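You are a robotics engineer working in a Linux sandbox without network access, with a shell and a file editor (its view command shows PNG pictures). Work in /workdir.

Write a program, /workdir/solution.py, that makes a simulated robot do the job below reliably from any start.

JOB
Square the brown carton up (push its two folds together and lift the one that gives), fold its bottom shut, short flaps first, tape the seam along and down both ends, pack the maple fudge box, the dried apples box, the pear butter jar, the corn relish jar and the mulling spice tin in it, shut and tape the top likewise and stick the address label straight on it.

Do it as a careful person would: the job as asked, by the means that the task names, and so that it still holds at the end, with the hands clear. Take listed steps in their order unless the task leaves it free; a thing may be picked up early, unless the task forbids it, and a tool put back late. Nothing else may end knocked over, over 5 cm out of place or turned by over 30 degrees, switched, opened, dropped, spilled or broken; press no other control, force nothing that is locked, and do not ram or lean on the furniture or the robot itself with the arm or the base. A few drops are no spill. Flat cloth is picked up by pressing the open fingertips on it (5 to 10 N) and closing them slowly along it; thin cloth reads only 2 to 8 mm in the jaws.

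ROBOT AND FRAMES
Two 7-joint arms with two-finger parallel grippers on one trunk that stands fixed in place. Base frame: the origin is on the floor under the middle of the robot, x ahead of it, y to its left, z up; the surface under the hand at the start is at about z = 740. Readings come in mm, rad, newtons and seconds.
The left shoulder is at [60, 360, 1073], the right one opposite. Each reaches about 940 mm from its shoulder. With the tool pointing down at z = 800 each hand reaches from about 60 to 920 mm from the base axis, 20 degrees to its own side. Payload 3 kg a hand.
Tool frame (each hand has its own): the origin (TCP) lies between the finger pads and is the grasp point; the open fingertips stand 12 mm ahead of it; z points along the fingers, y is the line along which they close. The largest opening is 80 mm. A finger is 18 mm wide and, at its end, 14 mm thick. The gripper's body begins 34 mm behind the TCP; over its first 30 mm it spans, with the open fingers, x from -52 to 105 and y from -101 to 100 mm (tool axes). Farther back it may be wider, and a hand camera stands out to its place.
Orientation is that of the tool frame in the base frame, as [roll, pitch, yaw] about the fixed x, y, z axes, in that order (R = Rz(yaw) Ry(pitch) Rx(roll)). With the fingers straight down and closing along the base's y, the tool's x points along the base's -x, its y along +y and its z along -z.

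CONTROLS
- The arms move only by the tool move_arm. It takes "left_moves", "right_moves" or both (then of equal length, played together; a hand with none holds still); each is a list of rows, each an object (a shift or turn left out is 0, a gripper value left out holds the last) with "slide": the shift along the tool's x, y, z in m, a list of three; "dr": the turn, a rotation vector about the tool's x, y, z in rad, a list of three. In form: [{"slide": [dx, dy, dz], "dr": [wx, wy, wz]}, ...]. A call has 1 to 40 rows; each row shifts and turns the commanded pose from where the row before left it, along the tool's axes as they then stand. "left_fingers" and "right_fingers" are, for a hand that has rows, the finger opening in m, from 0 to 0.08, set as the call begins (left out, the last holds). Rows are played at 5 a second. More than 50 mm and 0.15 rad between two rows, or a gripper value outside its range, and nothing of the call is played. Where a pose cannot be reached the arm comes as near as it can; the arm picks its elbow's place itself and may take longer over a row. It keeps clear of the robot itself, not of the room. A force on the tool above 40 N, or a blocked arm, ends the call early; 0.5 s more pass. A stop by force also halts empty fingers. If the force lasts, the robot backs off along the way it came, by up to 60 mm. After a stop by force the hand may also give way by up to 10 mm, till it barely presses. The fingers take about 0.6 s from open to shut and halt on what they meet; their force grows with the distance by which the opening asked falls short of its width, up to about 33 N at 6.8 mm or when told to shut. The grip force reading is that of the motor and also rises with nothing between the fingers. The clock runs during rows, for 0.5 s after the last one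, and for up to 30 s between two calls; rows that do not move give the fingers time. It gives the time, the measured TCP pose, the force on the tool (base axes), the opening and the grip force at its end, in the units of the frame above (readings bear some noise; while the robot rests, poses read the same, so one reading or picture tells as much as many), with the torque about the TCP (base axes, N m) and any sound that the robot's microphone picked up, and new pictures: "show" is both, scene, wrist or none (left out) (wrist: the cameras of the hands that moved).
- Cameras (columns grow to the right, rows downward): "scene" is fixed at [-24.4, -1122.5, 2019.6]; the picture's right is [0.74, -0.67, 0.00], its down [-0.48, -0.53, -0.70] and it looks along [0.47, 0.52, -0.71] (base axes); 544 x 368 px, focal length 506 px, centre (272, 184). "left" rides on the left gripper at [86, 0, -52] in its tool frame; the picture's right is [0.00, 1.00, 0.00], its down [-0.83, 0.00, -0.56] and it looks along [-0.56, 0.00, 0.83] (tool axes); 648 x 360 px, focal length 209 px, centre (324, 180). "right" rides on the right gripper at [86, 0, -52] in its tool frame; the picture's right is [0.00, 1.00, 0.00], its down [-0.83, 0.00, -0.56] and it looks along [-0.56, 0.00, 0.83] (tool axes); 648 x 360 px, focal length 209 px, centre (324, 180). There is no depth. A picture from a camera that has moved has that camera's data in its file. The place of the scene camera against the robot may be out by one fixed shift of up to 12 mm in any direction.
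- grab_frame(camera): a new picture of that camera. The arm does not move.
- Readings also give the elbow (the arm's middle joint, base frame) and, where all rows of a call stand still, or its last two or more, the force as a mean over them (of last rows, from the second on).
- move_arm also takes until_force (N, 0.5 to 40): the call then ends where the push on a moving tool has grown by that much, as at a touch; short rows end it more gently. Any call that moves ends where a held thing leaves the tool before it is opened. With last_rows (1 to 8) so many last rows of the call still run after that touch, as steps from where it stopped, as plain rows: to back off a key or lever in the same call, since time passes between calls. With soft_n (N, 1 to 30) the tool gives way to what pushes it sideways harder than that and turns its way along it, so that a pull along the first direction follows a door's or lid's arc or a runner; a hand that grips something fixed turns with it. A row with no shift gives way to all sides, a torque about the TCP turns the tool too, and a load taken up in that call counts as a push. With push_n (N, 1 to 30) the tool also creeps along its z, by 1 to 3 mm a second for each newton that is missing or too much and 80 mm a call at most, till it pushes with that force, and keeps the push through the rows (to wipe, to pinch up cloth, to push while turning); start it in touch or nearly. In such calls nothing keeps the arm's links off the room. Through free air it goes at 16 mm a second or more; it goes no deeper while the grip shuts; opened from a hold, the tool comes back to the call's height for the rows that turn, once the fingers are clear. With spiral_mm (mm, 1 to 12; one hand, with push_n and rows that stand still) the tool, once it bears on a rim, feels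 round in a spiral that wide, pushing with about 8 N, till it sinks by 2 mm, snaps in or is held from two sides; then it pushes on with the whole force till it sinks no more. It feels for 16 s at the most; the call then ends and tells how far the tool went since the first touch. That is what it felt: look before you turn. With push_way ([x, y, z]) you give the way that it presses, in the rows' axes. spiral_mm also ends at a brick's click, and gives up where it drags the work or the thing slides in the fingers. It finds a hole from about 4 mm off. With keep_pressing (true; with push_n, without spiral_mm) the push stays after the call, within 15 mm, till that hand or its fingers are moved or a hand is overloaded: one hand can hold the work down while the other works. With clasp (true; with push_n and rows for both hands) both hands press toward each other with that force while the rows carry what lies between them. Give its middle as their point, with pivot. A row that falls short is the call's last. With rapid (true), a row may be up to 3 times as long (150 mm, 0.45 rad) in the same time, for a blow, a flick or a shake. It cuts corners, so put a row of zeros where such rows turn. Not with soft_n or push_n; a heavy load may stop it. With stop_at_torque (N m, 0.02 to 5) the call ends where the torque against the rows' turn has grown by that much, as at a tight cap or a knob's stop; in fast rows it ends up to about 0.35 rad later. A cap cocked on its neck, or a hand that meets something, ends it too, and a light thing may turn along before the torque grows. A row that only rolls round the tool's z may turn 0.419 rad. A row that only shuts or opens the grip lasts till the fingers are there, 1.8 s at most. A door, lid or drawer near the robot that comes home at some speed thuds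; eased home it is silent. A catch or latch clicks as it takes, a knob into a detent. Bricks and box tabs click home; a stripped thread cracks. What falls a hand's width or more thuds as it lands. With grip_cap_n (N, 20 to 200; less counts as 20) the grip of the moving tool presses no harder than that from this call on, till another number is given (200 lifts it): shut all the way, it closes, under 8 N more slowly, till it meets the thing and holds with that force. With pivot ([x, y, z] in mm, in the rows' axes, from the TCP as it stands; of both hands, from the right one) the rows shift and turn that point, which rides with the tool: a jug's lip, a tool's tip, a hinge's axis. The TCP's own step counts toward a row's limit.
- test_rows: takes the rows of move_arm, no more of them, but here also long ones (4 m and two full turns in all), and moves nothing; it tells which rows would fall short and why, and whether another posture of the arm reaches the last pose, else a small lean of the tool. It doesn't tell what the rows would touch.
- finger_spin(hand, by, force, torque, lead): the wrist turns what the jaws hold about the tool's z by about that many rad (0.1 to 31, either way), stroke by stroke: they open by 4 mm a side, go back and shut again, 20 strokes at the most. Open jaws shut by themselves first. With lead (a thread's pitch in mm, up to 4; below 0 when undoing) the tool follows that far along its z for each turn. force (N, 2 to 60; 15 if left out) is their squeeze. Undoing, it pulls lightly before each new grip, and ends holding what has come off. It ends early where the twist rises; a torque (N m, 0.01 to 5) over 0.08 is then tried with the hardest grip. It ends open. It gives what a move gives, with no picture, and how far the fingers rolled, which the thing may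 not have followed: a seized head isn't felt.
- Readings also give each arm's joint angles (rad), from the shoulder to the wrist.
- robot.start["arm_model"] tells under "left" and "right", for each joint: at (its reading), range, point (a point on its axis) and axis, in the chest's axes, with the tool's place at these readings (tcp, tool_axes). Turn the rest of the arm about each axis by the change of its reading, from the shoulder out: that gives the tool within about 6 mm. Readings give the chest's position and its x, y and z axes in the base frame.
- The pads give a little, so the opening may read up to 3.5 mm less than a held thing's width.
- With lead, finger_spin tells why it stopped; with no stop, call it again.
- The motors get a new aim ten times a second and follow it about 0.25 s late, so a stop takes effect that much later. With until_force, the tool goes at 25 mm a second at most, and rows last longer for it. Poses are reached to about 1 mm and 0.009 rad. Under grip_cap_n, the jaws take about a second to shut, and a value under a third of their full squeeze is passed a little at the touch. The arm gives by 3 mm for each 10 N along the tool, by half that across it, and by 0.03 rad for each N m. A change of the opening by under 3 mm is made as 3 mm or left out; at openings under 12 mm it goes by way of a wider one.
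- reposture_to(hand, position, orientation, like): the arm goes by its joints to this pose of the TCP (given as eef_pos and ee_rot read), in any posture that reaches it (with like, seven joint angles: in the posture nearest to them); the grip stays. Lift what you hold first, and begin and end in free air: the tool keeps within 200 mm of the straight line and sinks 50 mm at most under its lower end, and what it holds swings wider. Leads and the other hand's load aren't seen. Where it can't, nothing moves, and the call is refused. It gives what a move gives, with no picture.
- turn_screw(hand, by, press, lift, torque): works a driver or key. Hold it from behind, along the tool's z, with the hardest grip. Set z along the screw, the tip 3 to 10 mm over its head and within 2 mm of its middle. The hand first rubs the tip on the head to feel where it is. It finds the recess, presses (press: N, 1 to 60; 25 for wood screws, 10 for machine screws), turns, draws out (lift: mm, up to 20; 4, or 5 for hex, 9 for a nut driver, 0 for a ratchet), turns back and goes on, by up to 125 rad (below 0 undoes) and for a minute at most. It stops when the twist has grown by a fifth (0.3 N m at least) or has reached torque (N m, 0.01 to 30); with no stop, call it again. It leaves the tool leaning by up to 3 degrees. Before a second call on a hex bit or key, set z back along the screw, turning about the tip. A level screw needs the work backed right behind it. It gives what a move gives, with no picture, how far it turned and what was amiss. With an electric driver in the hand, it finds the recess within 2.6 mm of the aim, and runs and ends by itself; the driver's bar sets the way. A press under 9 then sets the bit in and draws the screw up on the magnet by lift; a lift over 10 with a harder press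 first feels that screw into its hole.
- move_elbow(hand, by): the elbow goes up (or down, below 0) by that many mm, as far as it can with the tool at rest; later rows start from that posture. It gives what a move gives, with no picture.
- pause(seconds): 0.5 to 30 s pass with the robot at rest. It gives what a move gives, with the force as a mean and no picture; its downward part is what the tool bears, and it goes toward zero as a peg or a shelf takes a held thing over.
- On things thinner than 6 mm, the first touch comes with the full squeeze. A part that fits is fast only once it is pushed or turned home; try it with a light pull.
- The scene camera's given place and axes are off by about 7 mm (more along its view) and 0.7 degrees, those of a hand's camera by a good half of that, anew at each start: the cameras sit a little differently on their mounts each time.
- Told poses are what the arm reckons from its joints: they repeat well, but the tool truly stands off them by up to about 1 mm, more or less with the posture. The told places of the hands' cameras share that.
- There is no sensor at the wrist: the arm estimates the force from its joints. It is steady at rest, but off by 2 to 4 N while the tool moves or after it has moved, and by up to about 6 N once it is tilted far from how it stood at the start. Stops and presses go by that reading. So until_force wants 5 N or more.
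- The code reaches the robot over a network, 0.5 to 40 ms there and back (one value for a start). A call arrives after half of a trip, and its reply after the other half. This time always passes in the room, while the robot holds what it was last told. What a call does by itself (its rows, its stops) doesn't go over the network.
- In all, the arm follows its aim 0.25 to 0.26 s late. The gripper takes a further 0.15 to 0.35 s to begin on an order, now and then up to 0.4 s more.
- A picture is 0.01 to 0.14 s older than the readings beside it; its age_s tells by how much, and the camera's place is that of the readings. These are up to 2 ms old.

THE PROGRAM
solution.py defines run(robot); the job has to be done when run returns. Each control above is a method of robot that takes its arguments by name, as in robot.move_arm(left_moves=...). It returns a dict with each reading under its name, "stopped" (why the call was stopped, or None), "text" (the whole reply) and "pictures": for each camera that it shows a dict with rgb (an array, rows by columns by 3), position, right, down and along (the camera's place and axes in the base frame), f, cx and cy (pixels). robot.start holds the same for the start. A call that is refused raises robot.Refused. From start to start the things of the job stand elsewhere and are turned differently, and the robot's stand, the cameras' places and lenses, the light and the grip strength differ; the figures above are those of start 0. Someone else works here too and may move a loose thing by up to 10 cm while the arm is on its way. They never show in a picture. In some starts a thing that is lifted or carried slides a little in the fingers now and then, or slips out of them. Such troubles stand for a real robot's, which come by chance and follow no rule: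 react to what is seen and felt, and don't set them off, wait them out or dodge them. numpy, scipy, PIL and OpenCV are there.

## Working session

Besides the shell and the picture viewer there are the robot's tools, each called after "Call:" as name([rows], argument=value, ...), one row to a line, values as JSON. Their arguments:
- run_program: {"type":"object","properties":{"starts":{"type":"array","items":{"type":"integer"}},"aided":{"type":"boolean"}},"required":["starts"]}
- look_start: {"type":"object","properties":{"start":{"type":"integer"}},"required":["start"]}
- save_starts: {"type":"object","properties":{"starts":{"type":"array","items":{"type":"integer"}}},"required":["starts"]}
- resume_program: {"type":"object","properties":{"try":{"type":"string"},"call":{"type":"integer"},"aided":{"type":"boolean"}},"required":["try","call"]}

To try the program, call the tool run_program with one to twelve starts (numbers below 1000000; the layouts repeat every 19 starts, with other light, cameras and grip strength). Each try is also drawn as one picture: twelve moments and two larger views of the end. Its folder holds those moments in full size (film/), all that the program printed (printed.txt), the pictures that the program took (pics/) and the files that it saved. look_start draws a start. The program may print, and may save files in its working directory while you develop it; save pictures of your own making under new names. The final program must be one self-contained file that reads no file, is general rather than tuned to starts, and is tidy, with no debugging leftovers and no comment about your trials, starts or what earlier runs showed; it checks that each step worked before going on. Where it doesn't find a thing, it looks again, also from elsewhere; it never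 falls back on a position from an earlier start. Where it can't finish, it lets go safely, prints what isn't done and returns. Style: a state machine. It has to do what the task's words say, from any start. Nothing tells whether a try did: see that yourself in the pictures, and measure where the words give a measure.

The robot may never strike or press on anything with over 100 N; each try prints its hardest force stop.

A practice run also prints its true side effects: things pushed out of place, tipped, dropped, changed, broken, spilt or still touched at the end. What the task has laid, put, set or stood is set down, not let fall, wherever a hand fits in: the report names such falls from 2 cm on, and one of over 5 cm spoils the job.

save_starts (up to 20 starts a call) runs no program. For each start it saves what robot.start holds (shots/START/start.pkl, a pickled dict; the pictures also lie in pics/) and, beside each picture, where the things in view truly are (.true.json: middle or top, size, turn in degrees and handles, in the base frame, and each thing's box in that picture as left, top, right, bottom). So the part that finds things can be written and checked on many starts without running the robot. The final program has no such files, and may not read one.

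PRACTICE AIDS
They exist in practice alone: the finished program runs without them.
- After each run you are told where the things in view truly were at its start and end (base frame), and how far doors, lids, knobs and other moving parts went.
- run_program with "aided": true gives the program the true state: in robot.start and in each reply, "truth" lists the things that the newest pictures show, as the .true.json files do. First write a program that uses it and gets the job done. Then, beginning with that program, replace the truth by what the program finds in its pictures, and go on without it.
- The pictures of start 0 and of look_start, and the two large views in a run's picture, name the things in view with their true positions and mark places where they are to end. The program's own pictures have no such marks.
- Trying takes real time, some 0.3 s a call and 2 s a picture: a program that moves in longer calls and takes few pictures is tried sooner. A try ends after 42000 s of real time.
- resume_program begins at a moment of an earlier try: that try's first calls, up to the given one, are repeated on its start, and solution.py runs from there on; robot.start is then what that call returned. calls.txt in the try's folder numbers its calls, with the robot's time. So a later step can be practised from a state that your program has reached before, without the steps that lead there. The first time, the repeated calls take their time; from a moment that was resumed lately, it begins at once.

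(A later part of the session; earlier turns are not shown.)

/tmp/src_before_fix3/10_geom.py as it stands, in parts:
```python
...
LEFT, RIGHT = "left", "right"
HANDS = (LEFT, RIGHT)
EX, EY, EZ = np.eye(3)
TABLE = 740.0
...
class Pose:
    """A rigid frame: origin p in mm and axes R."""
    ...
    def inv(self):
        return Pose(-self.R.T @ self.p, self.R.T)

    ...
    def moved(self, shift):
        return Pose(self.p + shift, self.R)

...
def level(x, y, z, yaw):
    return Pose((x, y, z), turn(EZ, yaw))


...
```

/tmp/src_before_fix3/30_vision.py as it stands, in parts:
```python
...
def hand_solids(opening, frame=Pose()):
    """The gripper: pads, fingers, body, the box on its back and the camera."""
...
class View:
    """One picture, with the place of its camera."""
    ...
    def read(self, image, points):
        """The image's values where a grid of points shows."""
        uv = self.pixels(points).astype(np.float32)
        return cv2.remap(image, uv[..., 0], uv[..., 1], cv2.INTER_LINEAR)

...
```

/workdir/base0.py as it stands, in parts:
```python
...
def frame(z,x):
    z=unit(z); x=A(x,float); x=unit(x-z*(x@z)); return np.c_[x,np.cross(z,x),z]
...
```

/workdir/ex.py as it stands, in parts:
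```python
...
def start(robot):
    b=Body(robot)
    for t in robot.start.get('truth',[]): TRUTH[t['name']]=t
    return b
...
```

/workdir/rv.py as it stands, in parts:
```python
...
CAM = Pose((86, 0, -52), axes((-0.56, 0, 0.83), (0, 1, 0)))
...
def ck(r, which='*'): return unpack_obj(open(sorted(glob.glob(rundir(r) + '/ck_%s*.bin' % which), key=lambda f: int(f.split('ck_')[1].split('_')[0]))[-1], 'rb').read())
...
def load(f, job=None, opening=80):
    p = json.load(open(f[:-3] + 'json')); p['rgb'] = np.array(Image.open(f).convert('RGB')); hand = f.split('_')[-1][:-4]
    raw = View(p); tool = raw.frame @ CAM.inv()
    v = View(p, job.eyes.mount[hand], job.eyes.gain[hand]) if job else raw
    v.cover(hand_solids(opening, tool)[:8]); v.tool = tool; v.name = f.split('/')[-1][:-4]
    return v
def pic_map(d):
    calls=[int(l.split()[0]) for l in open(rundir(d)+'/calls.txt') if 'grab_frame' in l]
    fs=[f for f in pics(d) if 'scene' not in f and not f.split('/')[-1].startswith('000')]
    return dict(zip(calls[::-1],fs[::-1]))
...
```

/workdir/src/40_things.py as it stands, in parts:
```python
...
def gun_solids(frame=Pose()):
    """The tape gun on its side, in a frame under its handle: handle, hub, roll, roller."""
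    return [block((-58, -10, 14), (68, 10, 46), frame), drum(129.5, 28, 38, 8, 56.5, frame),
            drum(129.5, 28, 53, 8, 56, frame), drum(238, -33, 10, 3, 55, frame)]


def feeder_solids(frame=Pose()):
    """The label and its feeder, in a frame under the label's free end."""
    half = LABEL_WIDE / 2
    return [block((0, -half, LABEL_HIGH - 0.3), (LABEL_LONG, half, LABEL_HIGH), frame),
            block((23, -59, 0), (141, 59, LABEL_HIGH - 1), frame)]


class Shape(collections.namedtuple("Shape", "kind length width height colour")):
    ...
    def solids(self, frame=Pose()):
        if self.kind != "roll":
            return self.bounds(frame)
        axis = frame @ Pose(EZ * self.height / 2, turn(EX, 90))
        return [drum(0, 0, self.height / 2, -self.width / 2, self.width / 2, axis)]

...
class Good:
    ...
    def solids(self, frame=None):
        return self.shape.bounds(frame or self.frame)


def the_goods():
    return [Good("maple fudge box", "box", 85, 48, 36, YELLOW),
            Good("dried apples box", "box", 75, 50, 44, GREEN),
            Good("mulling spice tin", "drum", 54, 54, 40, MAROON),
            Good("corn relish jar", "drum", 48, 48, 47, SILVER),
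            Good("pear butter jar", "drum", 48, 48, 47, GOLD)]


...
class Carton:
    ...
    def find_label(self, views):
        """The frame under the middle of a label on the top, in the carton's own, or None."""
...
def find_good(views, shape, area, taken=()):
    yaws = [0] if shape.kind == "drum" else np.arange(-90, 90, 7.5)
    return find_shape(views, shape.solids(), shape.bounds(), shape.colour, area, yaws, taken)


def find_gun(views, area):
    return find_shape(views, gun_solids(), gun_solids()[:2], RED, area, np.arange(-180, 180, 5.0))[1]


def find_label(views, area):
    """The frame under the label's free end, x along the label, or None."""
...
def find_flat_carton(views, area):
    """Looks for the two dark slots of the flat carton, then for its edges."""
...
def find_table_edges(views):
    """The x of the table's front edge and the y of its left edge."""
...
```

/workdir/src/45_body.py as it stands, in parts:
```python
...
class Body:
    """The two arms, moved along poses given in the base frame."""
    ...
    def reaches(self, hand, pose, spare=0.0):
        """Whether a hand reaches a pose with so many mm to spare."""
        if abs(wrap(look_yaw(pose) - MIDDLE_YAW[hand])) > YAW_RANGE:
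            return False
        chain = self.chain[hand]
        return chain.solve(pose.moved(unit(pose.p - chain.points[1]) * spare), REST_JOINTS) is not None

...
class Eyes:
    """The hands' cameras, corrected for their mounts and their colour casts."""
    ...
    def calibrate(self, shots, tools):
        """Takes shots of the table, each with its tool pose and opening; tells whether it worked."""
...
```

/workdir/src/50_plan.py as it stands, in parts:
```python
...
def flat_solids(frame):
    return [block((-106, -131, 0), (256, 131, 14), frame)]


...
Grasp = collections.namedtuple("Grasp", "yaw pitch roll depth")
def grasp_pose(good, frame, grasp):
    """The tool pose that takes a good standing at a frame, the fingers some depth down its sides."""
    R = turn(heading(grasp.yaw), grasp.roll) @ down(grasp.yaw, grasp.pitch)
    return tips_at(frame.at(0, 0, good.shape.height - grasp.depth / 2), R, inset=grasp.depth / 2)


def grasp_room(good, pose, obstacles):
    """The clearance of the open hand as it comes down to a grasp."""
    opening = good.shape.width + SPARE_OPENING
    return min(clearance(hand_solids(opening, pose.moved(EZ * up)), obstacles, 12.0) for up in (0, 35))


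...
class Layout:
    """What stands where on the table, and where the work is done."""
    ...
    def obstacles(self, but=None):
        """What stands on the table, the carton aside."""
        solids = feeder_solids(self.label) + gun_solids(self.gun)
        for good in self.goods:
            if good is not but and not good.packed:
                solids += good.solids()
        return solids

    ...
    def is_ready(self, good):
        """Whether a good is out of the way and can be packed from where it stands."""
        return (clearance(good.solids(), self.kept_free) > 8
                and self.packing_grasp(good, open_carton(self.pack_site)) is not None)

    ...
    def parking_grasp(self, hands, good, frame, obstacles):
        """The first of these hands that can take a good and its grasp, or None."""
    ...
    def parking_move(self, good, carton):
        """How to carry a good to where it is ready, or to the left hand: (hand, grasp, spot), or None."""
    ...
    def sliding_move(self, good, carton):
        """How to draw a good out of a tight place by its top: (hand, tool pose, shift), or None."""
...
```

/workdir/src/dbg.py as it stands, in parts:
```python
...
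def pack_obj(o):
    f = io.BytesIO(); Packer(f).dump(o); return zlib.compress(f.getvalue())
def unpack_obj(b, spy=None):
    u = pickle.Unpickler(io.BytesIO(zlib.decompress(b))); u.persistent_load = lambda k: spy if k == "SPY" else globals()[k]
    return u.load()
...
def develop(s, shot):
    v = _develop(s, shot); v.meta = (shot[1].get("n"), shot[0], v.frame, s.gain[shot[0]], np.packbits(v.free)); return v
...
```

Call:
run_program(starts=[200,201,202,203,204])

```text
start 200: the program ran to its end; ended at 1222 s after 535 calls; force stops 0; side effects: maple fudge box was let fall 4 cm into its place; corn relish jar was let fall 2 cm into its place; mulling spice tin was let fall 3 cm into its place; picture: runs/109_start200/film.png
truly, at the start (base frame, mm): brown carton middle [678.0, -311.0, 742.0], turned -74.0 degrees; maple fudge box middle [877.0, -136.0, 758.0], turned 154.0 degrees; brown carton inside top [631.0, -325.0, 818.0], turned -74.0 degrees; dried apples box middle [755.0, 33.0, 762.0], turned -93.0 degrees; pear butter jar middle [680.0, -19.0, 763.0], turned -108.0 degrees; corn relish jar middle [700.0, -102.0, 763.0], turned 22.0 degrees; mulling spice tin middle [712.0, 119.0, 760.0], turned -173.0 degrees; address label middle [862.0, 28.0, 815.0], turned -76.0 degrees; brown carton back bottom flap middle [628.0, -481.0, 751.0], turned to 0.0 degrees (shut 90.0, open 0.0); brown carton front bottom flap middle [588.0, -337.0, 742.0], turned to 0.0 degrees (shut 90.0, open 0.0); brown carton left bottom flap middle [584.0, -307.0, 748.0], turned to 0.0 degrees (shut 90.0, open 0.0); label feeder middle [887.0, 34.0, 777.0], turned -76.0 degrees; brown carton back wall middle [719.0, -456.0, 751.0], turned to 178.0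 degrees (shut 90.0, open 0.0); brown carton left wall middle [670.0, -282.0, 748.0], turned to 2.0 degrees (shut 90.0, open 0.0)
truly, at the end (base frame, mm): brown carton middle [601.0, -237.0, 797.0], turned 147.0 degrees; address label middle [661.0, -151.0, 855.0], turned -124.0 degrees; brown carton front top flap middle [622.0, -205.0, 853.0], turned to 89.9 degrees (shut 90.0, open 0.0); brown carton left top flap middle [697.0, -210.0, 849.0], turned to 89.8 degrees (shut 90.0, open 0.0); brown carton right top flap middle [584.0, -133.0, 849.0], turned to 89.8 degrees (shut 90.0, open 0.0); brown carton left wall middle [730.0, -230.0, 797.0], turned to 87.6 degrees (shut 90.0, open 0.0); brown carton back top flap middle [659.0, -138.0, 853.0], turned to 90.1 degrees (shut 90.0, open 0.0)
truly, parts that move: brown carton back bottom flap turns from 90 (shut) to 0 (open) degrees: 0 at the start, -0.5 to 90.3 on the way, 90 at the end; brown carton front bottom flap turns from 90 (shut) to 0 (open) degrees: 0 at the start, -3.6 to 90 on the way, 90 at the end; brown carton left bottom flap turns from 90 (shut) to 0 (open) degrees: 0 at the start, 0 to 115 on the way, 89.7 at the end; brown carton back wall turns from 90 (shut) to 0 (open) degrees: 178 at the start, 45 to 178 on the way, 92.4 at the end; brown carton left wall turns from 90 (shut) to 0 (open) degrees: 2 at the start, 2 to 135 on the way, 87.6 at the end; brown carton left top flap turns from 90 (shut) to 0 (open) degrees: 0 at the start, 0 to 114 on the way, 89.8 at the end; brown carton front top flap turns from 90 (shut) to 0 (open) degrees: 0 at the start, -153.3 to 90.1 on the way, 89.9 at the end; brown carton back top flap turns from 90 (shut) to 0 (open) degrees: 0 at the start,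 -149.2 to 90.3 on the way, 90.1 at the end
The parcel is done.

start 201: the program ran to its end; ended at 1602 s after 712 calls; force stops 0; side effects: maple fudge box was let fall 4 cm into its place; dried apples box was let fall 3 cm into its place; pear butter jar was let fall 3 cm into its place; corn relish jar was let fall 3 cm into its place; mulling spice tin was let fall 3 cm into its place; picture: runs/109_start201/film.png
truly, at the start (base frame, mm): brown carton middle [791.0, -364.0, 742.0], turned -105.0 degrees; maple fudge box middle [693.0, -76.0, 758.0], turned -121.0 degrees; brown carton inside top [743.0, -351.0, 818.0], turned -105.0 degrees; dried apples box middle [749.0, 75.0, 762.0], turned 94.0 degrees; pear butter jar middle [602.0, -281.0, 763.0], turned -56.0 degrees; corn relish jar middle [581.0, -89.0, 763.0], turned -2.0 degrees; mulling spice tin middle [651.0, 78.0, 760.0], turned -52.0 degrees; address label middle [845.0, -66.0, 815.0], turned -88.0 degrees; brown carton back bottom flap middle [662.0, -485.0, 751.0], turned to 0.0 degrees (shut 90.0, open 0.0); brown carton front bottom flap middle [700.0, -340.0, 742.0], turned to 0.0 degrees (shut 90.0, open 0.0); brown carton left bottom flap middle [711.0, -312.0, 748.0], turned to 0.0 degrees (shut 90.0, open 0.0); brown carton right bottom flap middle [658.0, -515.0, 744.0], turned to -0.0 degrees (shut 90.0, open 0.0); brown carton back wall middle [752.0, -509.0, 751.0], turned to 178.0 degrees (shut 90.0, open 0.0); brown carton left wall middle [798.0, -335.0, 748.0], turned to 2.0 degrees (shut 90.0, open 0.0)
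truly, at the end (base frame, mm): brown carton middle [659.0, -303.0, 797.0], turned 178.0 degrees; address label middle [666.0, -196.0, 855.0], turned -93.0 degrees; brown carton front top flap middle [660.0, -264.0, 853.0], turned to 90.1 degrees (shut 90.0, open 0.0); brown carton right top flap middle [590.0, -222.0, 849.0], turned to 89.8 degrees (shut 90.0, open 0.0); brown carton right wall middle [552.0, -222.0, 797.0], turned to 87.5 degrees (shut 90.0, open 0.0); brown carton left top flap middle [727.0, -229.0, 849.0], turned to 89.8 degrees (shut 90.0, open 0.0); brown carton back top flap middle [657.0, -187.0, 853.0], turned to 90.1 degrees (shut 90.0, open 0.0); brown carton back wall middle [658.0, -149.0, 797.0], turned to 92.5 degrees (shut 90.0, open 0.0)
truly, parts that move: brown carton back bottom flap turns from 90 (shut) to 0 (open) degrees: 0 at the start, -0.4 to 90.3 on the way, 90 at the end; brown carton front bottom flap turns from 90 (shut) to 0 (open) degrees: 0 at the start, -3.2 to 90.3 on the way, 90 at the end; brown carton left bottom flap turns from 90 (shut) to 0 (open) degrees: 0 at the start, 0 to 113.1 on the way, 89.7 at the end; brown carton right bottom flap turns from 90 (shut) to 0 (open) degrees: -0 at the start, -0 to 114.8 on the way, 89.7 at the end; brown carton back wall turns from 90 (shut) to 0 (open) degrees: 178 at the start, 45 to 178 on the way, 92.5 at the end; brown carton left wall turns from 90 (shut) to 0 (open) degrees: 2 at the start, 2 to 91 on the way, 87.5 at the end; brown carton left top flap turns from 90 (shut) to 0 (open) degrees: 0 at the start, 0 to 113.2 on the way, 89.8 at the end; brown carton back top flap turns from 90 (shut) to 0 (open) degrees: 0 at the start, -150.2 to 90.3 on the way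, 90.1 at the end
clear: a move was cut short: stopped in row 4 (left hand): the held thing left the tool; the commanded pose is now the measured one
clear: a move was cut short: stopped in row 4 (left hand): the held thing left the tool; the commanded pose is now the measured one
run tape: the tape has not been cut
The parcel is done.

start 202: the program ran to its end; ended at 400 s after 142 calls; force stops 1, the hardest at 40 N; side effects: none; picture: runs/109_start202/film.png
truly, at the start (base frame, mm): brown carton middle [712.0, -206.0, 742.0], turned -82.0 degrees; maple fudge box middle [730.0, 4.0, 758.0], turned -95.0 degrees; brown carton inside top [663.0, -214.0, 818.0], turned -82.0 degrees; dried apples box middle [736.0, 147.0, 762.0], turned -103.0 degrees; pear butter jar middle [646.0, 13.0, 763.0], turned -96.0 degrees; corn relish jar middle [887.0, -32.0, 763.0], turned 77.0 degrees; mulling spice tin middle [593.0, 145.0, 760.0], turned -41.0 degrees; address label middle [860.0, 97.0, 815.0], turned -60.0 degrees; brown carton back bottom flap middle [641.0, -368.0, 751.0], turned to 0.0 degrees (shut 90.0, open 0.0); brown carton front bottom flap middle [619.0, -220.0, 742.0], turned to 0.0 degrees (shut 90.0, open 0.0); brown carton right bottom flap middle [649.0, -397.0, 744.0], turned to -0.0 degrees (shut 90.0, open 0.0); brown carton left bottom flap middle [619.0, -189.0, 748.0], turned to 0.0 degrees (shut 90.0, open 0.0); brown carton back wall middle [733.0, -355.0, 751.0], turned to 178.0 degrees (shut 90.0, open 0.0); brown carton right wall middle [738.0, -385.0, 744.0], turned to 2.0 degrees (shut 90.0, open 0.0); label feeder middle [883.0, 110.0, 777.0], turned -60.0 degrees; brown carton left wall middle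 [708.0, -177.0, 748.0], turned to 2.0 degrees (shut 90.0, open 0.0)
truly, at the end (base frame, mm): brown carton middle [712.0, -206.0, 742.0], turned -82.0 degrees; maple fudge box middle [693.0, 348.0, 758.0], turned -107.0 degrees; brown carton inside top [663.0, -214.0, 818.0], turned -82.0 degrees; dried apples box middle [679.0, 256.0, 762.0], turned -107.0 degrees; pear butter jar middle [595.0, 281.0, 763.0], turned -163.0 degrees; corn relish jar middle [887.0, -32.0, 763.0], turned 77.0 degrees; mulling spice tin middle [767.0, 253.0, 760.0], turned -109.0 degrees; address label middle [860.0, 97.0, 815.0], turned -60.0 degrees; brown carton back bottom flap middle [641.0, -368.0, 751.0], turned to 0.0 degrees (shut 90.0, open 0.0); brown carton right bottom flap middle [649.0, -397.0, 744.0], turned to -0.0 degrees (shut 90.0, open 0.0); brown carton right wall middle [738.0, -385.0, 744.0], turned to 2.0 degrees (shut 90.0, open 0.0); brown carton back wall middle [733.0, -355.0, 751.0], turned to 178.0 degrees (shut 90.0, open 0.0); red tape gun middle [804.0, -558.0, 769.0], turned 26.0 degrees; brown carton front bottom flap middle [619.0, -220.0, 742.0], turned to 0.0 degrees (shut 90.0, open 0.0); brown carton left bottom flap middle [619.0, -189.0, 748.0], turned to 0.0 degrees (shut 90.0, open 0.0); brown carton back top flap middle [826.0, -342.0, 751.0], turned to 0.0 degrees (shut 90.0, open 0.0)
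truly, parts that move: brown carton back bottom flap turns from 90 (shut) to 0 (open) degrees: 0 at the start, 0 to 0 on the way, 0 at the end; brown carton front bottom flap turns from 90 (shut) to 0 (open) degrees: 0 at the start, 0 to 0 on the way, 0 at the end; brown carton right bottom flap turns from 90 (shut) to 0 (open) degrees: -0 at the start, -0 to -0 on the way, -0 at the end; brown carton left bottom flap turns from 90 (shut) to 0 (open) degrees: 0 at the start, 0 to 0 on the way, 0 at the end; brown carton back wall turns from 90 (shut) to 0 (open) degrees: 178 at the start, 178 to 178 on the way, 178 at the end; brown carton right wall turns from 90 (shut) to 0 (open) degrees: 2 at the start, 2 to 2 on the way, 2 at the end; brown carton left wall turns from 90 (shut) to 0 (open) degrees: 2 at the start, 2 to 2 on the way, 2 at the end; brown carton back top flap turns from 90 (shut) to 0 (open) degrees: 0 at the start, 0 to 0 on the way, 0 at the end
clear: there is no way to move the corn relish jar
clear: there is no way to move the corn relish jar
clear: there is no way to move the corn relish jar
clear: there is no way to move the corn relish jar
clear: there is no way to move the corn relish jar
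clear: there is no way to move the corn relish jar
Not done: square the carton up; fold the bottom shut; tape the bottom; pack the goods; fold the top shut; tape the top; stick the label on

start 203: the program ran to its end; ended at 1156 s after 507 calls; force stops 0; side effects: maple fudge box was let fall 4 cm into its place; dried apples box was let fall 3 cm into its place; pear butter jar was let fall 2 cm into its place; corn relish jar was let fall 3 cm into its place; mulling spice tin was let fall 3 cm into its place; picture: runs/109_start203/film.png
truly, at the start (base frame, mm): brown carton middle [743.0, -163.0, 742.0], turned -98.0 degrees; maple fudge box middle [773.0, 66.0, 758.0], turned -69.0 degrees; brown carton inside top [694.0, -156.0, 818.0], turned -98.0 degrees; dried apples box middle [728.0, 201.0, 762.0], turned -74.0 degrees; pear butter jar middle [656.0, -2.0, 763.0], turned 32.0 degrees; corn relish jar middle [678.0, 300.0, 763.0], turned 165.0 degrees; mulling spice tin middle [674.0, 88.0, 760.0], turned -64.0 degrees; address label middle [894.0, 60.0, 815.0], turned -60.0 degrees; brown carton back bottom flap middle [629.0, -298.0, 751.0], turned to 0.0 degrees (shut 90.0, open 0.0); brown carton right bottom flap middle [628.0, -329.0, 744.0], turned to -0.0 degrees (shut 90.0, open 0.0); brown carton back wall middle [722.0, -312.0, 751.0], turned to 178.0 degrees (shut 90.0, open 0.0); brown carton front bottom flap middle [650.0, -150.0, 742.0], turned to 0.0 degrees (shut 90.0, open 0.0); brown carton left bottom flap middle [658.0, -121.0, 748.0], turned to 0.0 degrees (shut 90.0, open 0.0); brown carton back top flap middle [815.0, -325.0, 751.0], turned to 0.0 degrees (shut 90.0, open 0.0); brown carton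 left wall middle [747.0, -134.0, 748.0], turned to 2.0 degrees (shut 90.0, open 0.0); brown carton front top flap middle [836.0, -177.0, 742.0], turned to 0.0 degrees (shut 90.0, open 0.0)
truly, at the end (base frame, mm): brown carton middle [714.0, -258.0, 797.0], turned 174.0 degrees; address label middle [724.0, -152.0, 855.0], turned -96.0 degrees; brown carton front top flap middle [718.0, -220.0, 853.0], turned to 90.1 degrees (shut 90.0, open 0.0); brown carton right top flap middle [651.0, -172.0, 849.0], turned to 89.8 degrees (shut 90.0, open 0.0); brown carton right wall middle [613.0, -169.0, 797.0], turned to 87.6 degrees (shut 90.0, open 0.0); brown carton back top flap middle [720.0, -142.0, 853.0], turned to 90.1 degrees (shut 90.0, open 0.0); red tape gun middle [815.0, -620.0, 769.0], turned -4.0 degrees
truly, parts that move: brown carton back bottom flap turns from 90 (shut) to 0 (open) degrees: 0 at the start, -0.4 to 90.3 on the way, 90 at the end; brown carton right bottom flap turns from 90 (shut) to 0 (open) degrees: -0 at the start, -0 to 112.5 on the way, 89.7 at the end; brown carton back wall turns from 90 (shut) to 0 (open) degrees: 178 at the start, 45.1 to 178 on the way, 92.4 at the end; brown carton front bottom flap turns from 90 (shut) to 0 (open) degrees: 0 at the start, -3.6 to 90.1 on the way, 90 at the end; brown carton left bottom flap turns from 90 (shut) to 0 (open) degrees: 0 at the start, 0 to 113.1 on the way, 89.7 at the end; brown carton back top flap turns from 90 (shut) to 0 (open) degrees: 0 at the start, -149.5 to 90.3 on the way, 90.1 at the end; brown carton left wall turns from 90 (shut) to 0 (open) degrees: 2 at the start, 2 to 90.5 on the way, 87.6 at the end; brown carton front top flap turns from 90 (shut) to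 0 (open) degrees: 0 at the start, -153.4 to 90.3 on the way, 90.1 at the end
The parcel is done.

start 204: the program ran to its end; ended at 1235 s after 562 calls; force stops 0; side effects: dried apples box was let fall 3 cm into its place; pear butter jar was let fall 2 cm into its place; corn relish jar was let fall 3 cm into its place; mulling spice tin was let fall 3 cm into its place; picture: runs/109_start204/film.png
truly, at the start (base frame, mm): brown carton middle [706.0, -227.0, 742.0], turned -79.0 degrees; maple fudge box middle [736.0, -46.0, 758.0], turned -180.0 degrees; brown carton inside top [657.0, -236.0, 818.0], turned -79.0 degrees; dried apples box middle [758.0, 135.0, 762.0], turned -95.0 degrees; pear butter jar middle [633.0, -54.0, 763.0], turned -66.0 degrees; corn relish jar middle [665.0, 90.0, 763.0], turned -112.0 degrees; mulling spice tin middle [759.0, 239.0, 760.0], turned 146.0 degrees; address label middle [842.0, -8.0, 815.0], turned -89.0 degrees; brown carton back bottom flap middle [643.0, -392.0, 751.0], turned to 0.0 degrees (shut 90.0, open 0.0); brown carton front bottom flap middle [614.0, -245.0, 742.0], turned to 0.0 degrees (shut 90.0, open 0.0); brown carton left bottom flap middle [612.0, -215.0, 748.0], turned to 0.0 degrees (shut 90.0, open 0.0); brown carton right bottom flap middle [652.0, -421.0, 744.0], turned to -0.0 degrees (shut 90.0, open 0.0); brown carton back wall middle [735.0, -374.0, 751.0], turned to 178.0 degrees (shut 90.0, open 0.0); brown carton left wall middle [700.0, -197.0, 748.0], turned to 2.0 degrees (shut 90.0, open 0.0); brown carton back top flap middle [827.0, -356.0, 751.0], turned to 0.0 degrees (shut 90.0, open 0.0); brown carton front top flap middle [798.0, -209.0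, 742.0], turned to 0.0 degrees (shut 90.0, open 0.0)
truly, at the end (base frame, mm): brown carton middle [715.0, -242.0, 797.0], turned 174.0 degrees; address label middle [722.0, -139.0, 855.0], turned -96.0 degrees; brown carton front top flap middle [719.0, -205.0, 853.0], turned to 90.0 degrees (shut 90.0, open 0.0); brown carton right top flap middle [652.0, -157.0, 849.0], turned to 89.8 degrees (shut 90.0, open 0.0); brown carton right wall middle [613.0, -155.0, 797.0], turned to 87.6 degrees (shut 90.0, open 0.0); brown carton back top flap middle [721.0, -127.0, 853.0], turned to 90.1 degrees (shut 90.0, open 0.0)
truly, parts that move: brown carton back bottom flap turns from 90 (shut) to 0 (open) degrees: 0 at the start, -0.6 to 90.3 on the way, 90 at the end; brown carton front bottom flap turns from 90 (shut) to 0 (open) degrees: 0 at the start, -2.4 to 90 on the way, 90 at the end; brown carton left bottom flap turns from 90 (shut) to 0 (open) degrees: 0 at the start, 0 to 112.8 on the way, 89.7 at the end; brown carton right bottom flap turns from 90 (shut) to 0 (open) degrees: -0 at the start, -0 to 111.2 on the way, 89.7 at the end; brown carton back wall turns from 90 (shut) to 0 (open) degrees: 178 at the start, 45.7 to 178 on the way, 92.4 at the end; brown carton left wall turns from 90 (shut) to 0 (open) degrees: 2 at the start, 2 to 134.3 on the way, 87.6 at the end; brown carton back top flap turns from 90 (shut) to 0 (open) degrees: 0 at the start, -150.9 to 90.3 on the way, 90.1 at the end; brown carton front top flap turns from 90 (shut) to 0 (open) degrees: 0 at the start, -151.8 to 90.3 on the way, 90 at the end
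The parcel is done.
```

```bash
cd /workdir && cat runs/109_start202/calls.txt | cut -c1-170 | sed -n 1,60p; ls runs/109_start202 runs/109_start202/pics | head -30
```

```text
1 1.7 s move_arm
2 1.7 s grab_frame
3 1.8 s grab_frame
4 5.1 s move_arm
5 5.1 s grab_frame
6 5.1 s grab_frame
7 10.4 s move_arm
8 10.4 s grab_frame
9 10.5 s grab_frame
10 31.1 s move_arm
11 32.2 s reposture_to
12 38.5 s move_arm
13 38.5 s grab_frame
14 41.7 s move_arm
15 43.6 s move_arm
16 44.9 s move_arm
17 46.8 s move_arm
18 47.5 s move_arm
19 49.6 s move_arm
20 51.1 s move_arm
21 52.6 s move_arm
22 52.6 s grab_frame
23 57.3 s move_arm
24 57.3 s grab_frame
25 60.5 s move_arm
26 63.0 s move_arm
27 64.5 s move_arm
28 67.8 s move_arm
29 68.5 s move_arm
30 70.6 s move_arm
31 72.6 s move_arm
32 74.1 s move_arm
33 74.1 s grab_frame
34 79.0 s move_arm
35 79.0 s grab_frame
36 82.1 s move_arm
37 84.2 s move_arm
38 85.6 s move_arm
39 88.7 s move_arm
40 89.4 s move_arm
41 91.8 s move_arm
42 93.1 s move_arm
43 94.6 s move_arm
44 94.6 s grab_frame
45 99.4 s move_arm
46 99.4 s grab_frame
47 102.5 s move_arm
48 104.9 s move_arm
49 106.5 s move_arm
50 110.2 s move_arm
51 111.3 s move_arm
52 113.4 s move_arm
53 115.3 s move_arm
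54 116.9 s move_arm
55 116.9 s grab_frame
56 134.3 s pause
57 135.2 s move_arm
58 135.9 s move_arm
59 136.7 s reposture_to
60 137.6 s move_arm
runs/109_start202:
calls.txt
film
film.png
pics
printed.txt
solution.py

runs/109_start202/pics:
000_left.json
000_left.png
000_right.json
000_right.png
000_scene.json
000_scene.png
002_left.json
002_left.png
003_right.json
003_right.png
006_left.json
006_left.png
007_right.json
007_right.png
010_left.json
010_left.png
011_right.json
011_right.png
017_left.json
017_left.png
028_left.json
```

View /workdir/runs/109_start202/film.png

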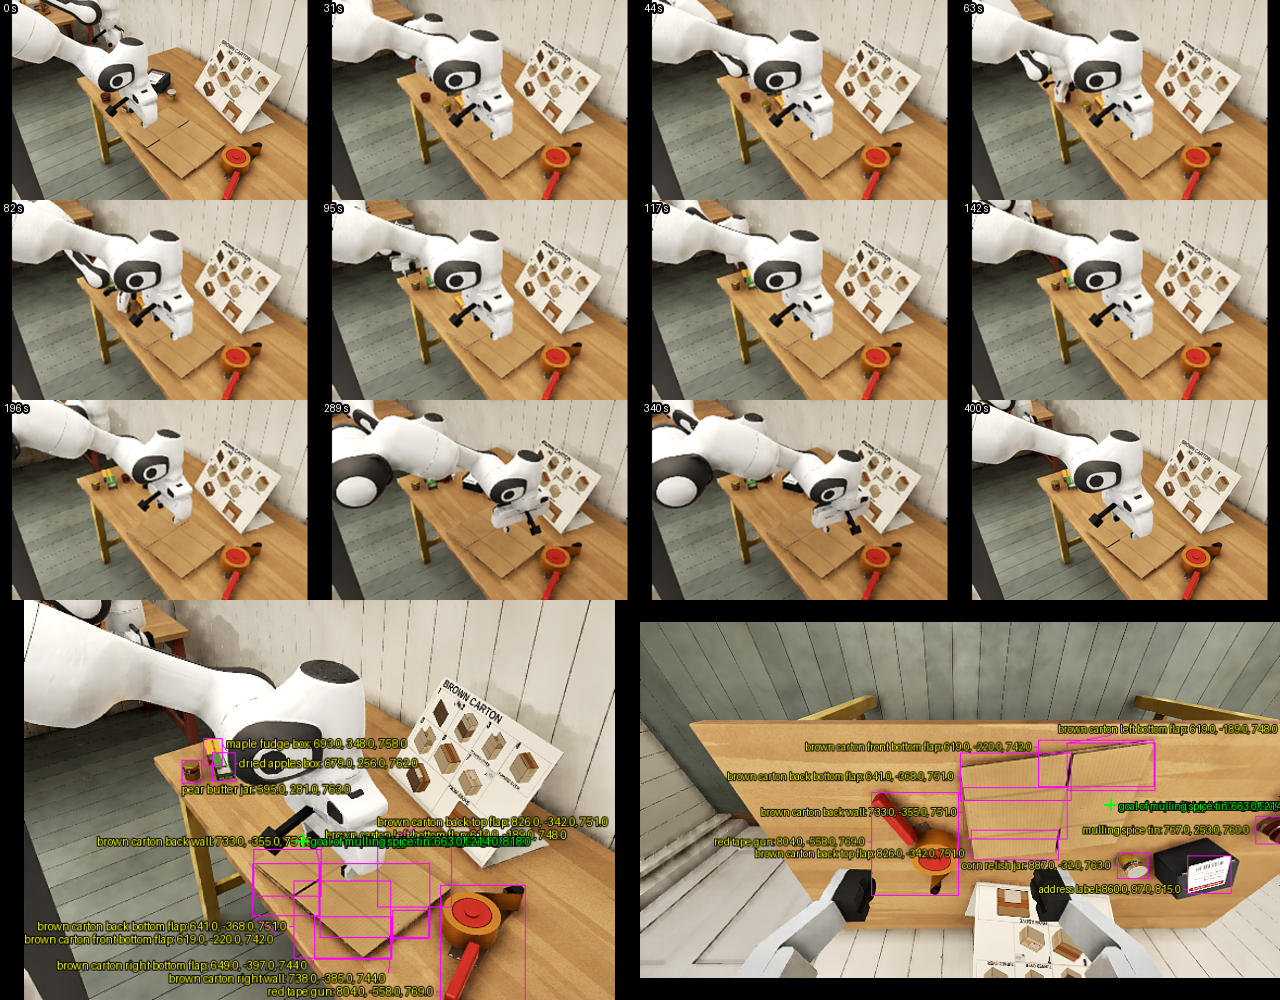

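```bash
cd /workdir && cat rv.py; ls runs | grep -E "start(12|31|50|69)$"; ls shots | head -30; sed -n 60,142p runs/109_start202/calls.txt | tr '\n' ';' | cut -c1-2500; cat runs/109_start202/pics/002_left.json
```

```text
# helpers to replay pictures of a run offline
import glob, json, sys
from PIL import Image
for f in sorted(glob.glob('/workdir/src/[0-9]*.py')) + ['/workdir/src/dbg.py']: exec(compile(open(f).read(), f, 'exec'))
exec(open('/workdir/vis.py').read().split("def draw(")[1].join(["def draw(", ""]))
CAM = Pose((86, 0, -52), axes((-0.56, 0, 0.83), (0, 1, 0)))
def rundir(r): return sorted(glob.glob('/workdir/runs/%s*' % r))[0]
def ck(r, which='*'): return unpack_obj(open(sorted(glob.glob(rundir(r) + '/ck_%s*.bin' % which), key=lambda f: int(f.split('ck_')[1].split('_')[0]))[-1], 'rb').read())
def pics(r, cam='*'): return sorted(glob.glob(rundir(r) + '/pics/*_%s.png' % cam), key=lambda f: (int(f.split('/')[-1].split('_')[0]), f))
def load(f, job=None, opening=80):
    p = json.load(open(f[:-3] + 'json')); p['rgb'] = np.array(Image.open(f).convert('RGB')); hand = f.split('_')[-1][:-4]
    raw = View(p); tool = raw.frame @ CAM.inv()
    v = View(p, job.eyes.mount[hand], job.eyes.gain[hand]) if job else raw
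    v.cover(hand_solids(opening, tool)[:8]); v.tool = tool; v.name = f.split('/')[-1][:-4]
    return v
def pic_map(d):
    calls=[int(l.split()[0]) for l in open(rundir(d)+'/calls.txt') if 'grab_frame' in l]
    fs=[f for f in pics(d) if 'scene' not in f and not f.split('/')[-1].startswith('000')]
    return dict(zip(calls[::-1],fs[::-1]))
def rec_views(d, r):
    """views of a record, rebuilt from the run's pictures"""
    out = []; M = pic_map(d)
    for n, hand, frame, gain, free in r['views']:
        best = M[n]; assert hand in best
        p = json.load(open(best[:-3] + 'json')); p['rgb'] = np.array(Image.open(best).convert('RGB'))
        v = View(p, Pose(), gain); v.frame = frame; v.hand = hand; v.free = np.unpackbits(free)[:v.free.size].reshape(v.free.shape); v.name = best; out.append(v)
    return out
def records(d): return unpack_obj(open(rundir(d) + '/seen.bin', 'rb').read())
058_start12
062_start50
104_start69
0
1
10
11
12
13
14
15
16
17
18
2
3
4
5
6
7
8
9
60 137.6 s move_arm;61 139.1 s move_arm;62 142.1 s reposture_to;63 144.4 s move_arm;64 144.4 s grab_frame;65 144.4 s grab_frame;66 147.8 s move_arm;67 147.8 s grab_frame;68 147.8 s grab_frame;69 153.2 s move_arm;70 153.2 s grab_frame;71 153.2 s grab_frame;72 185.2 s pause;73 186.1 s move_arm;74 186.8 s move_arm;75 189.3 s reposture_to;76 190.2 s move_arm;77 190.9 s move_arm;78 193.9 s reposture_to;79 196.0 s move_arm;80 196.0 s grab_frame;81 196.0 s grab_frame;82 199.3 s move_arm;83 199.3 s grab_frame;84 199.4 s grab_frame;85 204.7 s move_arm;86 204.7 s grab_frame;87 204.7 s grab_frame;88 236.7 s pause;89 237.7 s move_arm;90 238.4 s move_arm;91 240.8 s reposture_to;92 241.7 s move_arm;93 242.4 s move_arm;94 245.4 s reposture_to;95 247.6 s move_arm;96 247.7 s grab_frame;97 247.7 s grab_frame;98 251.2 s move_arm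;99 251.2 s grab_frame;100 251.2 s grab_frame;101 256.5 s move_arm;102 256.5 s grab_frame;103 256.5 s grab_frame;104 288.5 s pause;105 289.4 s move_arm;106 290.2 s move_arm;107 292.6 s reposture_to;108 293.6 s move_arm;109 294.3 s move_arm;110 297.2 s reposture_to;111 299.3 s move_arm;112 299.3 s grab_frame;113 299.3 s grab_frame;114 302.7 s move_arm;115 302.7 s grab_frame;116 302.7 s grab_frame;117 308.0 s move_arm;118 308.0 s grab_frame;119 308.1 s grab_frame;120 340.1 s pause;121 341.0 s move_arm;122 341.7 s move_arm;123 344.2 s reposture_to;124 345.1 s move_arm;125 345.8 s move_arm;126 348.7 s reposture_to;127 351.0 s move_arm;128 351.0 s grab_frame;129 351.0 s grab_frame;130 354.3 s move_arm;131 354.3 s grab_frame;132 354.3 s grab_frame;133 359.7 s move_arm;134 359.7 s grab_frame;135 359.7 s grab_frame;136 391.7 s pause;137 392.6 s move_arm;138 393.3 s move_arm;139 395.8 s reposture_to;140 396.7 s move_arm;141 397.4 s move_arm;142 400.4 s reposture_to;
{"position": [532.2, 150.6, 1062.1], "right": [-0.0015, 1.0, -0.0007], "down": [0.827, 0.0016, 0.5623], "along": [0.5623, 0.0003, -0.827], "f": 209.4, "cx": 324.0, "cy": 180.0, "age_s": 0.11}
```

```bash
cd /workdir && cat > /tmp/t202.py <<'EOF'
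from rv import *
import pickle, time
st = pickle.load(open('shots/12/start.pkl','rb'))
class R: start = st; Refused = Exception
body = Body(R)
goods = the_goods()
P = {"maple fudge box": (693,348,-107), "dried apples box": (679,256,-107), "pear butter jar": (595,281,0), "corn relish jar": (887,-32,0), "mulling spice tin": (767,253,0)}
for g in goods: x,y,a = P[g.name]; g.frame = level(x,y,TABLE,a)
lab = level(860,97,TABLE,30) @ Pose(-EX*57)
gun = level(804,-558,TABLE,26) @ Pose(-EX*95)
flat = level(712,-206,TABLE,-82)
for left in (400, 410, 420):
    L = Layout(body, (540,left), lab, gun, flat, goods)
    corn = [g for g in L.goods if 'corn' in g.name][0]
    carton = flat_solids(flat)
    print(left, [(g.name[:5], L.is_ready(g)) for g in L.goods])
    obst = L.obstacles(but=corn) + carton
    t=time.time(); print('grasp', L.parking_grasp(HANDS, corn, corn.frame, obst), L.parking_grasp([RIGHT], corn, corn.frame, obst), time.time()-t)
    t=time.time(); m = L.parking_move(corn, carton); print('park', m and (m[0], m[1], m[2].p), time.time()-t)
    t=time.time(); m = L.sliding_move(corn, carton); print('slide', m and (m[0], m[1].p, m[2]), time.time()-t)
EOF
PYTHONPATH=. python3 /tmp/t202.py; grep -n "==\| >" runs/104_start69/log.txt | head -30 | cut -c1-200
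```

```text
1:== survey #0 t=0 [11 16  4 99 -1 63 16] [  4 -20   4 138   1  62   8]
5: > edges 539.0 697.0 sites [ 636. -125.] [626. -75.] label [59.1  0.1 75. ] yaw-89 tilt0 flat [-0.1  1.2  2. ] yaw-0 tilt0 gun [ 0.1 -4.1 29. ] yaw+2 tilt0 [ 0.5 -0.5 1 [ 0.1  0.3 2 [ 0.5  0.9 2 [-0
7:== clear #9 t=11 [38 28 -4 95 -3 56 97] [-19  23  12 103   0  53 -88]
11: >#13 see_good dried  [735.1 146. ] true [ 1.1 -0.7 22. ] yaw-0 tilt0 sc0.80 0.4s
20: >#22 see_good dried  [676.4 253.3] true [-0.8  0.4 22. ] yaw+0 tilt0 sc0.82 0.4s
22:== clear #22 t=53 [-12  34  23 108 -20  40 -84] [ -7  -8  -6 130   0  58 -13]
24: >#24 see_good mulli  [592.8 144.4] true [ 0.2  0.6 20. ] yaw-41 tilt0 sc0.60 0.4s
33: >#33 see_good mulli  [764.8 249.8] true [-0.6  1.1 20. ] yaw-1 tilt0 sc0.58 0.4s
35:== clear #33 t=74 [-10  49  24  85 -23  50 -85] [ -7  -8  -6 130   0  58 -13]
37: >#35 see_good pear   [646.2  12.1] true [-0.2  0.9 23. ] yaw+84 tilt0 sc0.32 0.4s
46: >#44 see_good pear   [595.4 276.9] true [-1.3  0.2 23. ] yaw-56 tilt0 sc0.64 0.4s
48:== clear #44 t=94 [-24  25  31 128 -24  32 -81] [ -7  -8  -6 130   0  58 -13]
50: >#46 see_good maple  [729.1   2.8] true [ 1.3 -0.8 18. ] yaw+1 tilt0 sc0.75 0.5s
59: >#55 see_good maple  [583.  186.3] true [-0.9  0.8 18. ] yaw-0 tilt0 sc0.71 0.4s
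61:== clear #55 t=115 [-15  28  32 125 -28  33 -69] [ -7  -8  -6 130   0  58 -13]
65: >#59 see_good corn   [890.6 -30.8] true [-3.6 -1.2 23. ] yaw+77 tilt0 sc0.25 0.4s
74: >#68 see_good corn   [654.2  -1. ] true [-3.2  0.  23. ] yaw+63 tilt0 sc0.71 0.3s
76:== clear #68 t=153 [  1 -13   2 135   0  58   3] [ 75  48 -41 114  20  -1  31]
80: >#72 see_good corn   [651.1  -1.9] true [-0.1  0.9 23. ] yaw+63 tilt0 sc0.11 0.3s
89: >#81 see_good corn   [689.  325.4] true [-0.9  0.8 23. ] yaw-78 tilt0 sc0.73 0.4s
91:== clear #81 t=181 [-17  34  22 108 -19  40 -91] [ -6  -8  -7 129  -1  58 -13]
93:== drag #81 t=181 [-17  34  22 108 -19  40 -91] [ -6  -8  -7 129  -1  58 -13]
97: >#85 see_lying [ 715.6 -206.8] -81.6 op2 true [-0.4 -3.6  2. ] yaw-0 tilt0 kw178 lw2 sc0.42 1.5s
99: >#87 see_lying [ 714.8 -206.1] -81.5 op2 true [ 0.5 -2.9  2. ] yaw-0 tilt0 kw178 lw2 sc0.35 1.6s
105:== drag #91 t=202 [  1 -13   1 135   0  58   3] [ 12  31   0 118   0  30  11]
107: >#93 see_lying [ 639.2 -126.7] -90.6 op2 true [-0.6 -3.2  2. ] yaw-0 tilt0 kw178 lw2 sc0.41 1.4s
109:== square #93 t=204 [  1 -13   1 135   0  58   3] [ 12  18   0 118   0  42  11]
111: >#96 see_lying [ 636.9 -126.2] -90.4 op2 true [-0.2 -0.9  2. ] yaw-1 tilt0 kw178 lw2 rw2 sc0.44 3.4s
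118: >#104 see_lying [ 633.6 -121.5] -90.1 op26 true [-1.5 -0.6  2. ] yaw+0 tilt0 kw154 lw25 rw25 sc0.41 6.8s
120:== stand #104 t=239 [ 13  34  18  98 -13  48 -51] [-12  19   7 121  -3  39 -92]Traceback (most recent call last):
  File "/tmp/t202.py", line 1, in <module>
    from rv import *
  File "/workdir/rv.py", line 4, in <module>
    for f in sorted(glob.glob('/workdir/src/[0-9]*.py')) + ['/workdir/src/dbg.py']: exec(compile(open(f).read(), f, 'exec'))
                                                                                    ~~~~^^^^^^^^^^^^^^^^^^^^^^^^^^^^^^^^^^^^
  File "/workdir/src/10_geom.py", line 9, in <module>
    import cv2
ModuleNotFoundError: No module named 'cv2'
```

```bash
cd /workdir && cat > t202.py <<'EOF'
from rv import *
import pickle, time
st = pickle.load(open('shots/12/start.pkl','rb'))
class R: start = st; Refused = Exception
body = Body(R)
eyes = Eyes(body)
M = pic_map('109_start202')
shots=[]; tools=[]
for n in (2,3,5,6,8,9):
    f=M[n]; p=json.load(open(f[:-3]+'json')); p['rgb']=np.array(Image.open(f).convert('RGB')); hand=f.split('_')[-1][:-4]
    tool=View(p).frame@CAM.inv()
    shots.append((hand,p,hand_solids(80,tool)[:8])); tools.append((tool,79.9))
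print(eyes.calibrate(shots,tools))
views=[eyes.develop(s) for s in shots]
front,left=find_table_edges(views); print(front,left)
area=front,950,-500,left
lab,flat=find_label(views,area),find_flat_carton(views,area); gun=find_gun(views,(front,950,-900,-300))
print(lab.p,lab.yaw,flat.p,flat.yaw,gun.p,gun.yaw)
taken,goods=feeder_solids(lab)+gun_solids(gun),the_goods()
for g in goods:
    _,g.frame=find_good(views,g.shape,area,taken); taken+=g.solids(); print(g.name,g.frame.p)
open('/tmp/s202.bin','wb').write(pack_obj((front,left,lab,gun,flat,goods)))
P = {"maple fudge box": (693,348,-107), "dried apples box": (679,256,-107), "pear butter jar": (595,281,0), "mulling spice tin": (767,253,0)}
for g in goods:
    if g.name in P: x,y,a = P[g.name]; g.frame = level(x,y,TABLE,a)
L = Layout(body, (front,left), lab, gun, flat, goods)
corn = [g for g in L.goods if 'corn' in g.name][0]
carton = flat_solids(flat)
print(left, [(g.name[:5], L.is_ready(g)) for g in L.goods])
obst = L.obstacles(but=corn) + carton
t=time.time(); print('grasp', L.parking_grasp(HANDS, corn, corn.frame, obst), L.parking_grasp([RIGHT], corn, corn.frame, obst), time.time()-t)
t=time.time(); m = L.parking_move(corn, carton); print('park', m and (m[0], m[1], m[2].p), time.time()-t)
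t=time.time(); m = L.sliding_move(corn, carton); print('slide', m and (m[0], m[1].p, m[2]), time.time()-t)
EOF
python3 t202.py
```

```text
True
539.0 449.0
[808.8  70.2 740. ] 29.59815144780065 [ 713.1 -205.4  740. ] -81.66177874793097 [ 725.4 -612.   740. ] 24.610396893260486
maple fudge box [728.8   4.8 740. ]
dried apples box [734.8 147.6 740. ]
mulling spice tin [591.9 145.8 740. ]
corn relish jar [886.8 -30.4 740. ]
pear butter jar [643.5  14.  740. ]
449.0 [('maple', True), ('dried', True), ('pear ', True), ('corn ', False), ('mulli', True)]
grasp ('right', Grasp(yaw=np.int64(360), pitch=40, roll=12, depth=15)) ('right', Grasp(yaw=np.int64(360), pitch=40, roll=12, depth=15)) 15.01258897781372
park ('right', Grasp(yaw=np.int64(360), pitch=40, roll=12, depth=15), array([655.,   5., 740.])) 9.541877746582031
slide None 2.0343339443206787
```

```bash
cd /workdir && cat > t202b.py <<'EOF'
from rv import *
import pickle, time
for s in (0,12,5,7):
    st = pickle.load(open('shots/%d/start.pkl'%s,'rb'))
    class R: start = st; Refused = Exception
    b = Body(R); print(s, st['chest position'], b.chain[RIGHT].points[1], b.chain[LEFT].points[1], np.round(np.degrees(b.chain[RIGHT].low)), np.round(np.degrees(b.chain[RIGHT].high)))
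import glob
for d in ('104_start69','107_start96','107_start97','107_start99'):
    j = ck(d, '*'); 
    b = j.body if hasattr(j,'body') else None
    print(d, type(j), b and b.chain[RIGHT].points[1])
EOF
python3 t202b.py
```

```text
0 [-0.0, -0.0, 1072.9] [  60.  -360.  1072.9] [  60.   360.  1072.9] [-164.  -99. -164.    6. -164.  -33. -209.] [164.  99. 164. 174. 164. 179. 119.]
12 [0.0, 0.1, 1073.0] [  60.  -359.9 1073. ] [  60.   360.1 1073. ] [-164.  -99. -164.    6. -164.  -33. -209.] [164.  99. 164. 174. 164. 179. 119.]
5 [-0.1, -0.2, 1072.9] [  59.9 -360.2 1072.9] [  59.9  359.8 1072.9] [-164.  -99. -164.    6. -164.  -33. -209.] [164.  99. 164. 174. 164. 179. 119.]
7 [0.2, -0.1, 1073.1] [  60.2 -360.1 1073.1] [  60.2  359.9 1073.1] [-164.  -99. -164.    6. -164.  -33. -209.] [164.  99. 164. 174. 164. 179. 119.]
104_start69 <class 'rv.Job'> [  59.9 -360.  1073.1]
107_start96 <class 'rv.Job'> [  60.  -359.9 1073.2]
107_start97 <class 'rv.Job'> [  59.9 -359.8 1072.9]
107_start99 <class 'rv.Job'> [  60.1 -359.9 1072.9]
```

Call:
save_starts(starts=[202])

```text
shots/202: start.pkl, pics/000_scene.true.json, pics/000_right.true.json, pics/000_left.true.json
```

```bash
cd /workdir && cat > t202c.py <<'EOF'
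from rv import *
import pickle, time
st = pickle.load(open('shots/202/start.pkl','rb'))
class R: start = st; Refused = Exception
body = Body(R)
front,left,lab,gun,flat,goods = unpack_obj(open('/tmp/s202.bin','rb').read())
P = {"maple fudge box": (693,348,-107), "dried apples box": (679,256,-107), "pear butter jar": (595,281,0), "mulling spice tin": (767,253,0)}
for g in goods:
    if g.name in P: x,y,a = P[g.name]; g.frame = level(x,y,TABLE,a)
L = Layout(body, (front,left), lab, gun, flat, goods)
corn = [g for g in L.goods if 'corn' in g.name][0]
carton = flat_solids(flat)
obst = L.obstacles(but=corn) + carton
for hand in HANDS:
  for pitch in (20,30,40,50,60):
    for roll in (0,12,-12):
      out=[]
      for yaw in range(-45,50,15):
        g=Grasp(yaw,pitch,roll,15)
        pose=grasp_pose(corn,corn.frame,g)
        room=grasp_room(corn,pose,obst)
        sp=max([s for s in range(-30,70,5) if body.reaches(hand,pose,s) and body.reaches(hand,pose.moved(EZ*90),s)],default=-99)
        out.append('%4.0f/%3d'%(room,sp))
      print(hand,pitch,roll,' '.join(out))
EOF
time python3 t202c.py
```

```text
left 20 0   -6/-99   -3/-99   -3/-99   -3/-99   -1/-99    1/-99    9/-99
left 20 12   -0/-99   11/-99    9/-99    9/-99   11/-99   12/-99   12/-99
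left 20 -12  -13/-99  -16/-99  -25/-99  -21/-99  -15/-99   -7/-99    6/-99
left 30 0   -3/-99   -8/-30   -8/-99   -8/-99   -6/-99    1/-99   10/-99
left 30 12   -0/-30    6/-30    3/-99    6/-99    7/-99   12/-99   12/-99
left 30 -12  -18/-99  -21/-99  -30/-30  -23/-30  -13/-99   -7/-99   10/-99
left 40 0   -7/-25  -15/-20  -15/-20  -11/-25  -10/-99   -3/-99   -3/-99
left 40 12   -5/-20   -0/-20   -2/-25    2/-99    1/-99   -6/-99   -6/-99
left 40 -12  -23/-30  -28/-20  -35/-20  -25/-20  -11/-25   -3/-99   -6/-99
left 50 0  -18/-15  -21/-15  -22/-15  -13/-20   -9/-30  -14/-99   -7/-99
left 50 12   -9/-15   -6/-15   -8/-15   -4/-25   -2/-99  -14/-99   -6/-99
left 50 -12  -33/-20  -36/-15  -33/-15  -23/-15   -7/-20  -11/-99   -6/-99
left 60 0  -27/-15  -30/-20  -30/-15  -15/-15   -8/-25  -16/-99   -6/-99
left 60 12  -16/-15  -15/-20  -14/-15   -9/-20   -4/-99  -12/-99   -7/-99
left 60 -12  -36/-15  -36/-15  -32/-20  -21/-15   -6/-20  -11/-99   -7/-99
right 20 0   -6/-99   -3/-99   -3/-99   -3/-99   -1/-30    1/-30    9/-99
right 20 12   -0/-99   11/-25    9/-20    9/-20   11/-25   12/-99   12/-99
right 20 -12  -13/-99  -16/-99  -25/-99  -21/-99  -15/-99   -7/-25    6/-20
right 30 0   -3/-99   -8/-99   -8/-25   -8/-15   -6/-10    1/-10   10/-15
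right 30 12   -0/-30    6/-15    3/-10    6/ -5    7/ -5   12/-15   12/-25
right 30 -12  -18/-99  -21/-99  -30/-99  -23/-25  -13/-15   -7/ -5   10/ -5
right 40 0   -7/-99  -15/-30  -15/-10  -11/  0  -10/  5   -3/  5   -3/  0
right 40 12   -5/-30   -0/-10   -2/  0    2/  5    1/  5   -6/  0   -6/-10
right 40 -12  -23/-99  -28/-99  -35/-25  -25/-10  -11/  0   -3/  5   -6/  5
right 50 0  -18/-99  -21/-25  -22/ -5  -13/  5   -9/ 10  -14/ 10   -7/  5
right 50 12   -9/-99   -6/-10   -8/  5   -4/ 10   -2/ 10  -14/ 10   -6/  0
right 50 -12  -33/-99  -36/-99  -33/-15  -23/  0   -7/ 10  -11/ 10   -6/ 10
right 60 0  -27/-99  -30/-20  -30/  0  -15/ 10   -8/  5  -16/  5   -6/ 10
right 60 12  -16/-99  -15/-10  -14/  5   -9/  5   -4/  5  -12/  5   -7/  5
right 60 -12  -36/-99  -36/-99  -32/ -5  -21/  5   -6/  5  -11/  5   -7/  5
real	0m23.171s
user	0m23.303s
sys	0m0.056s
```

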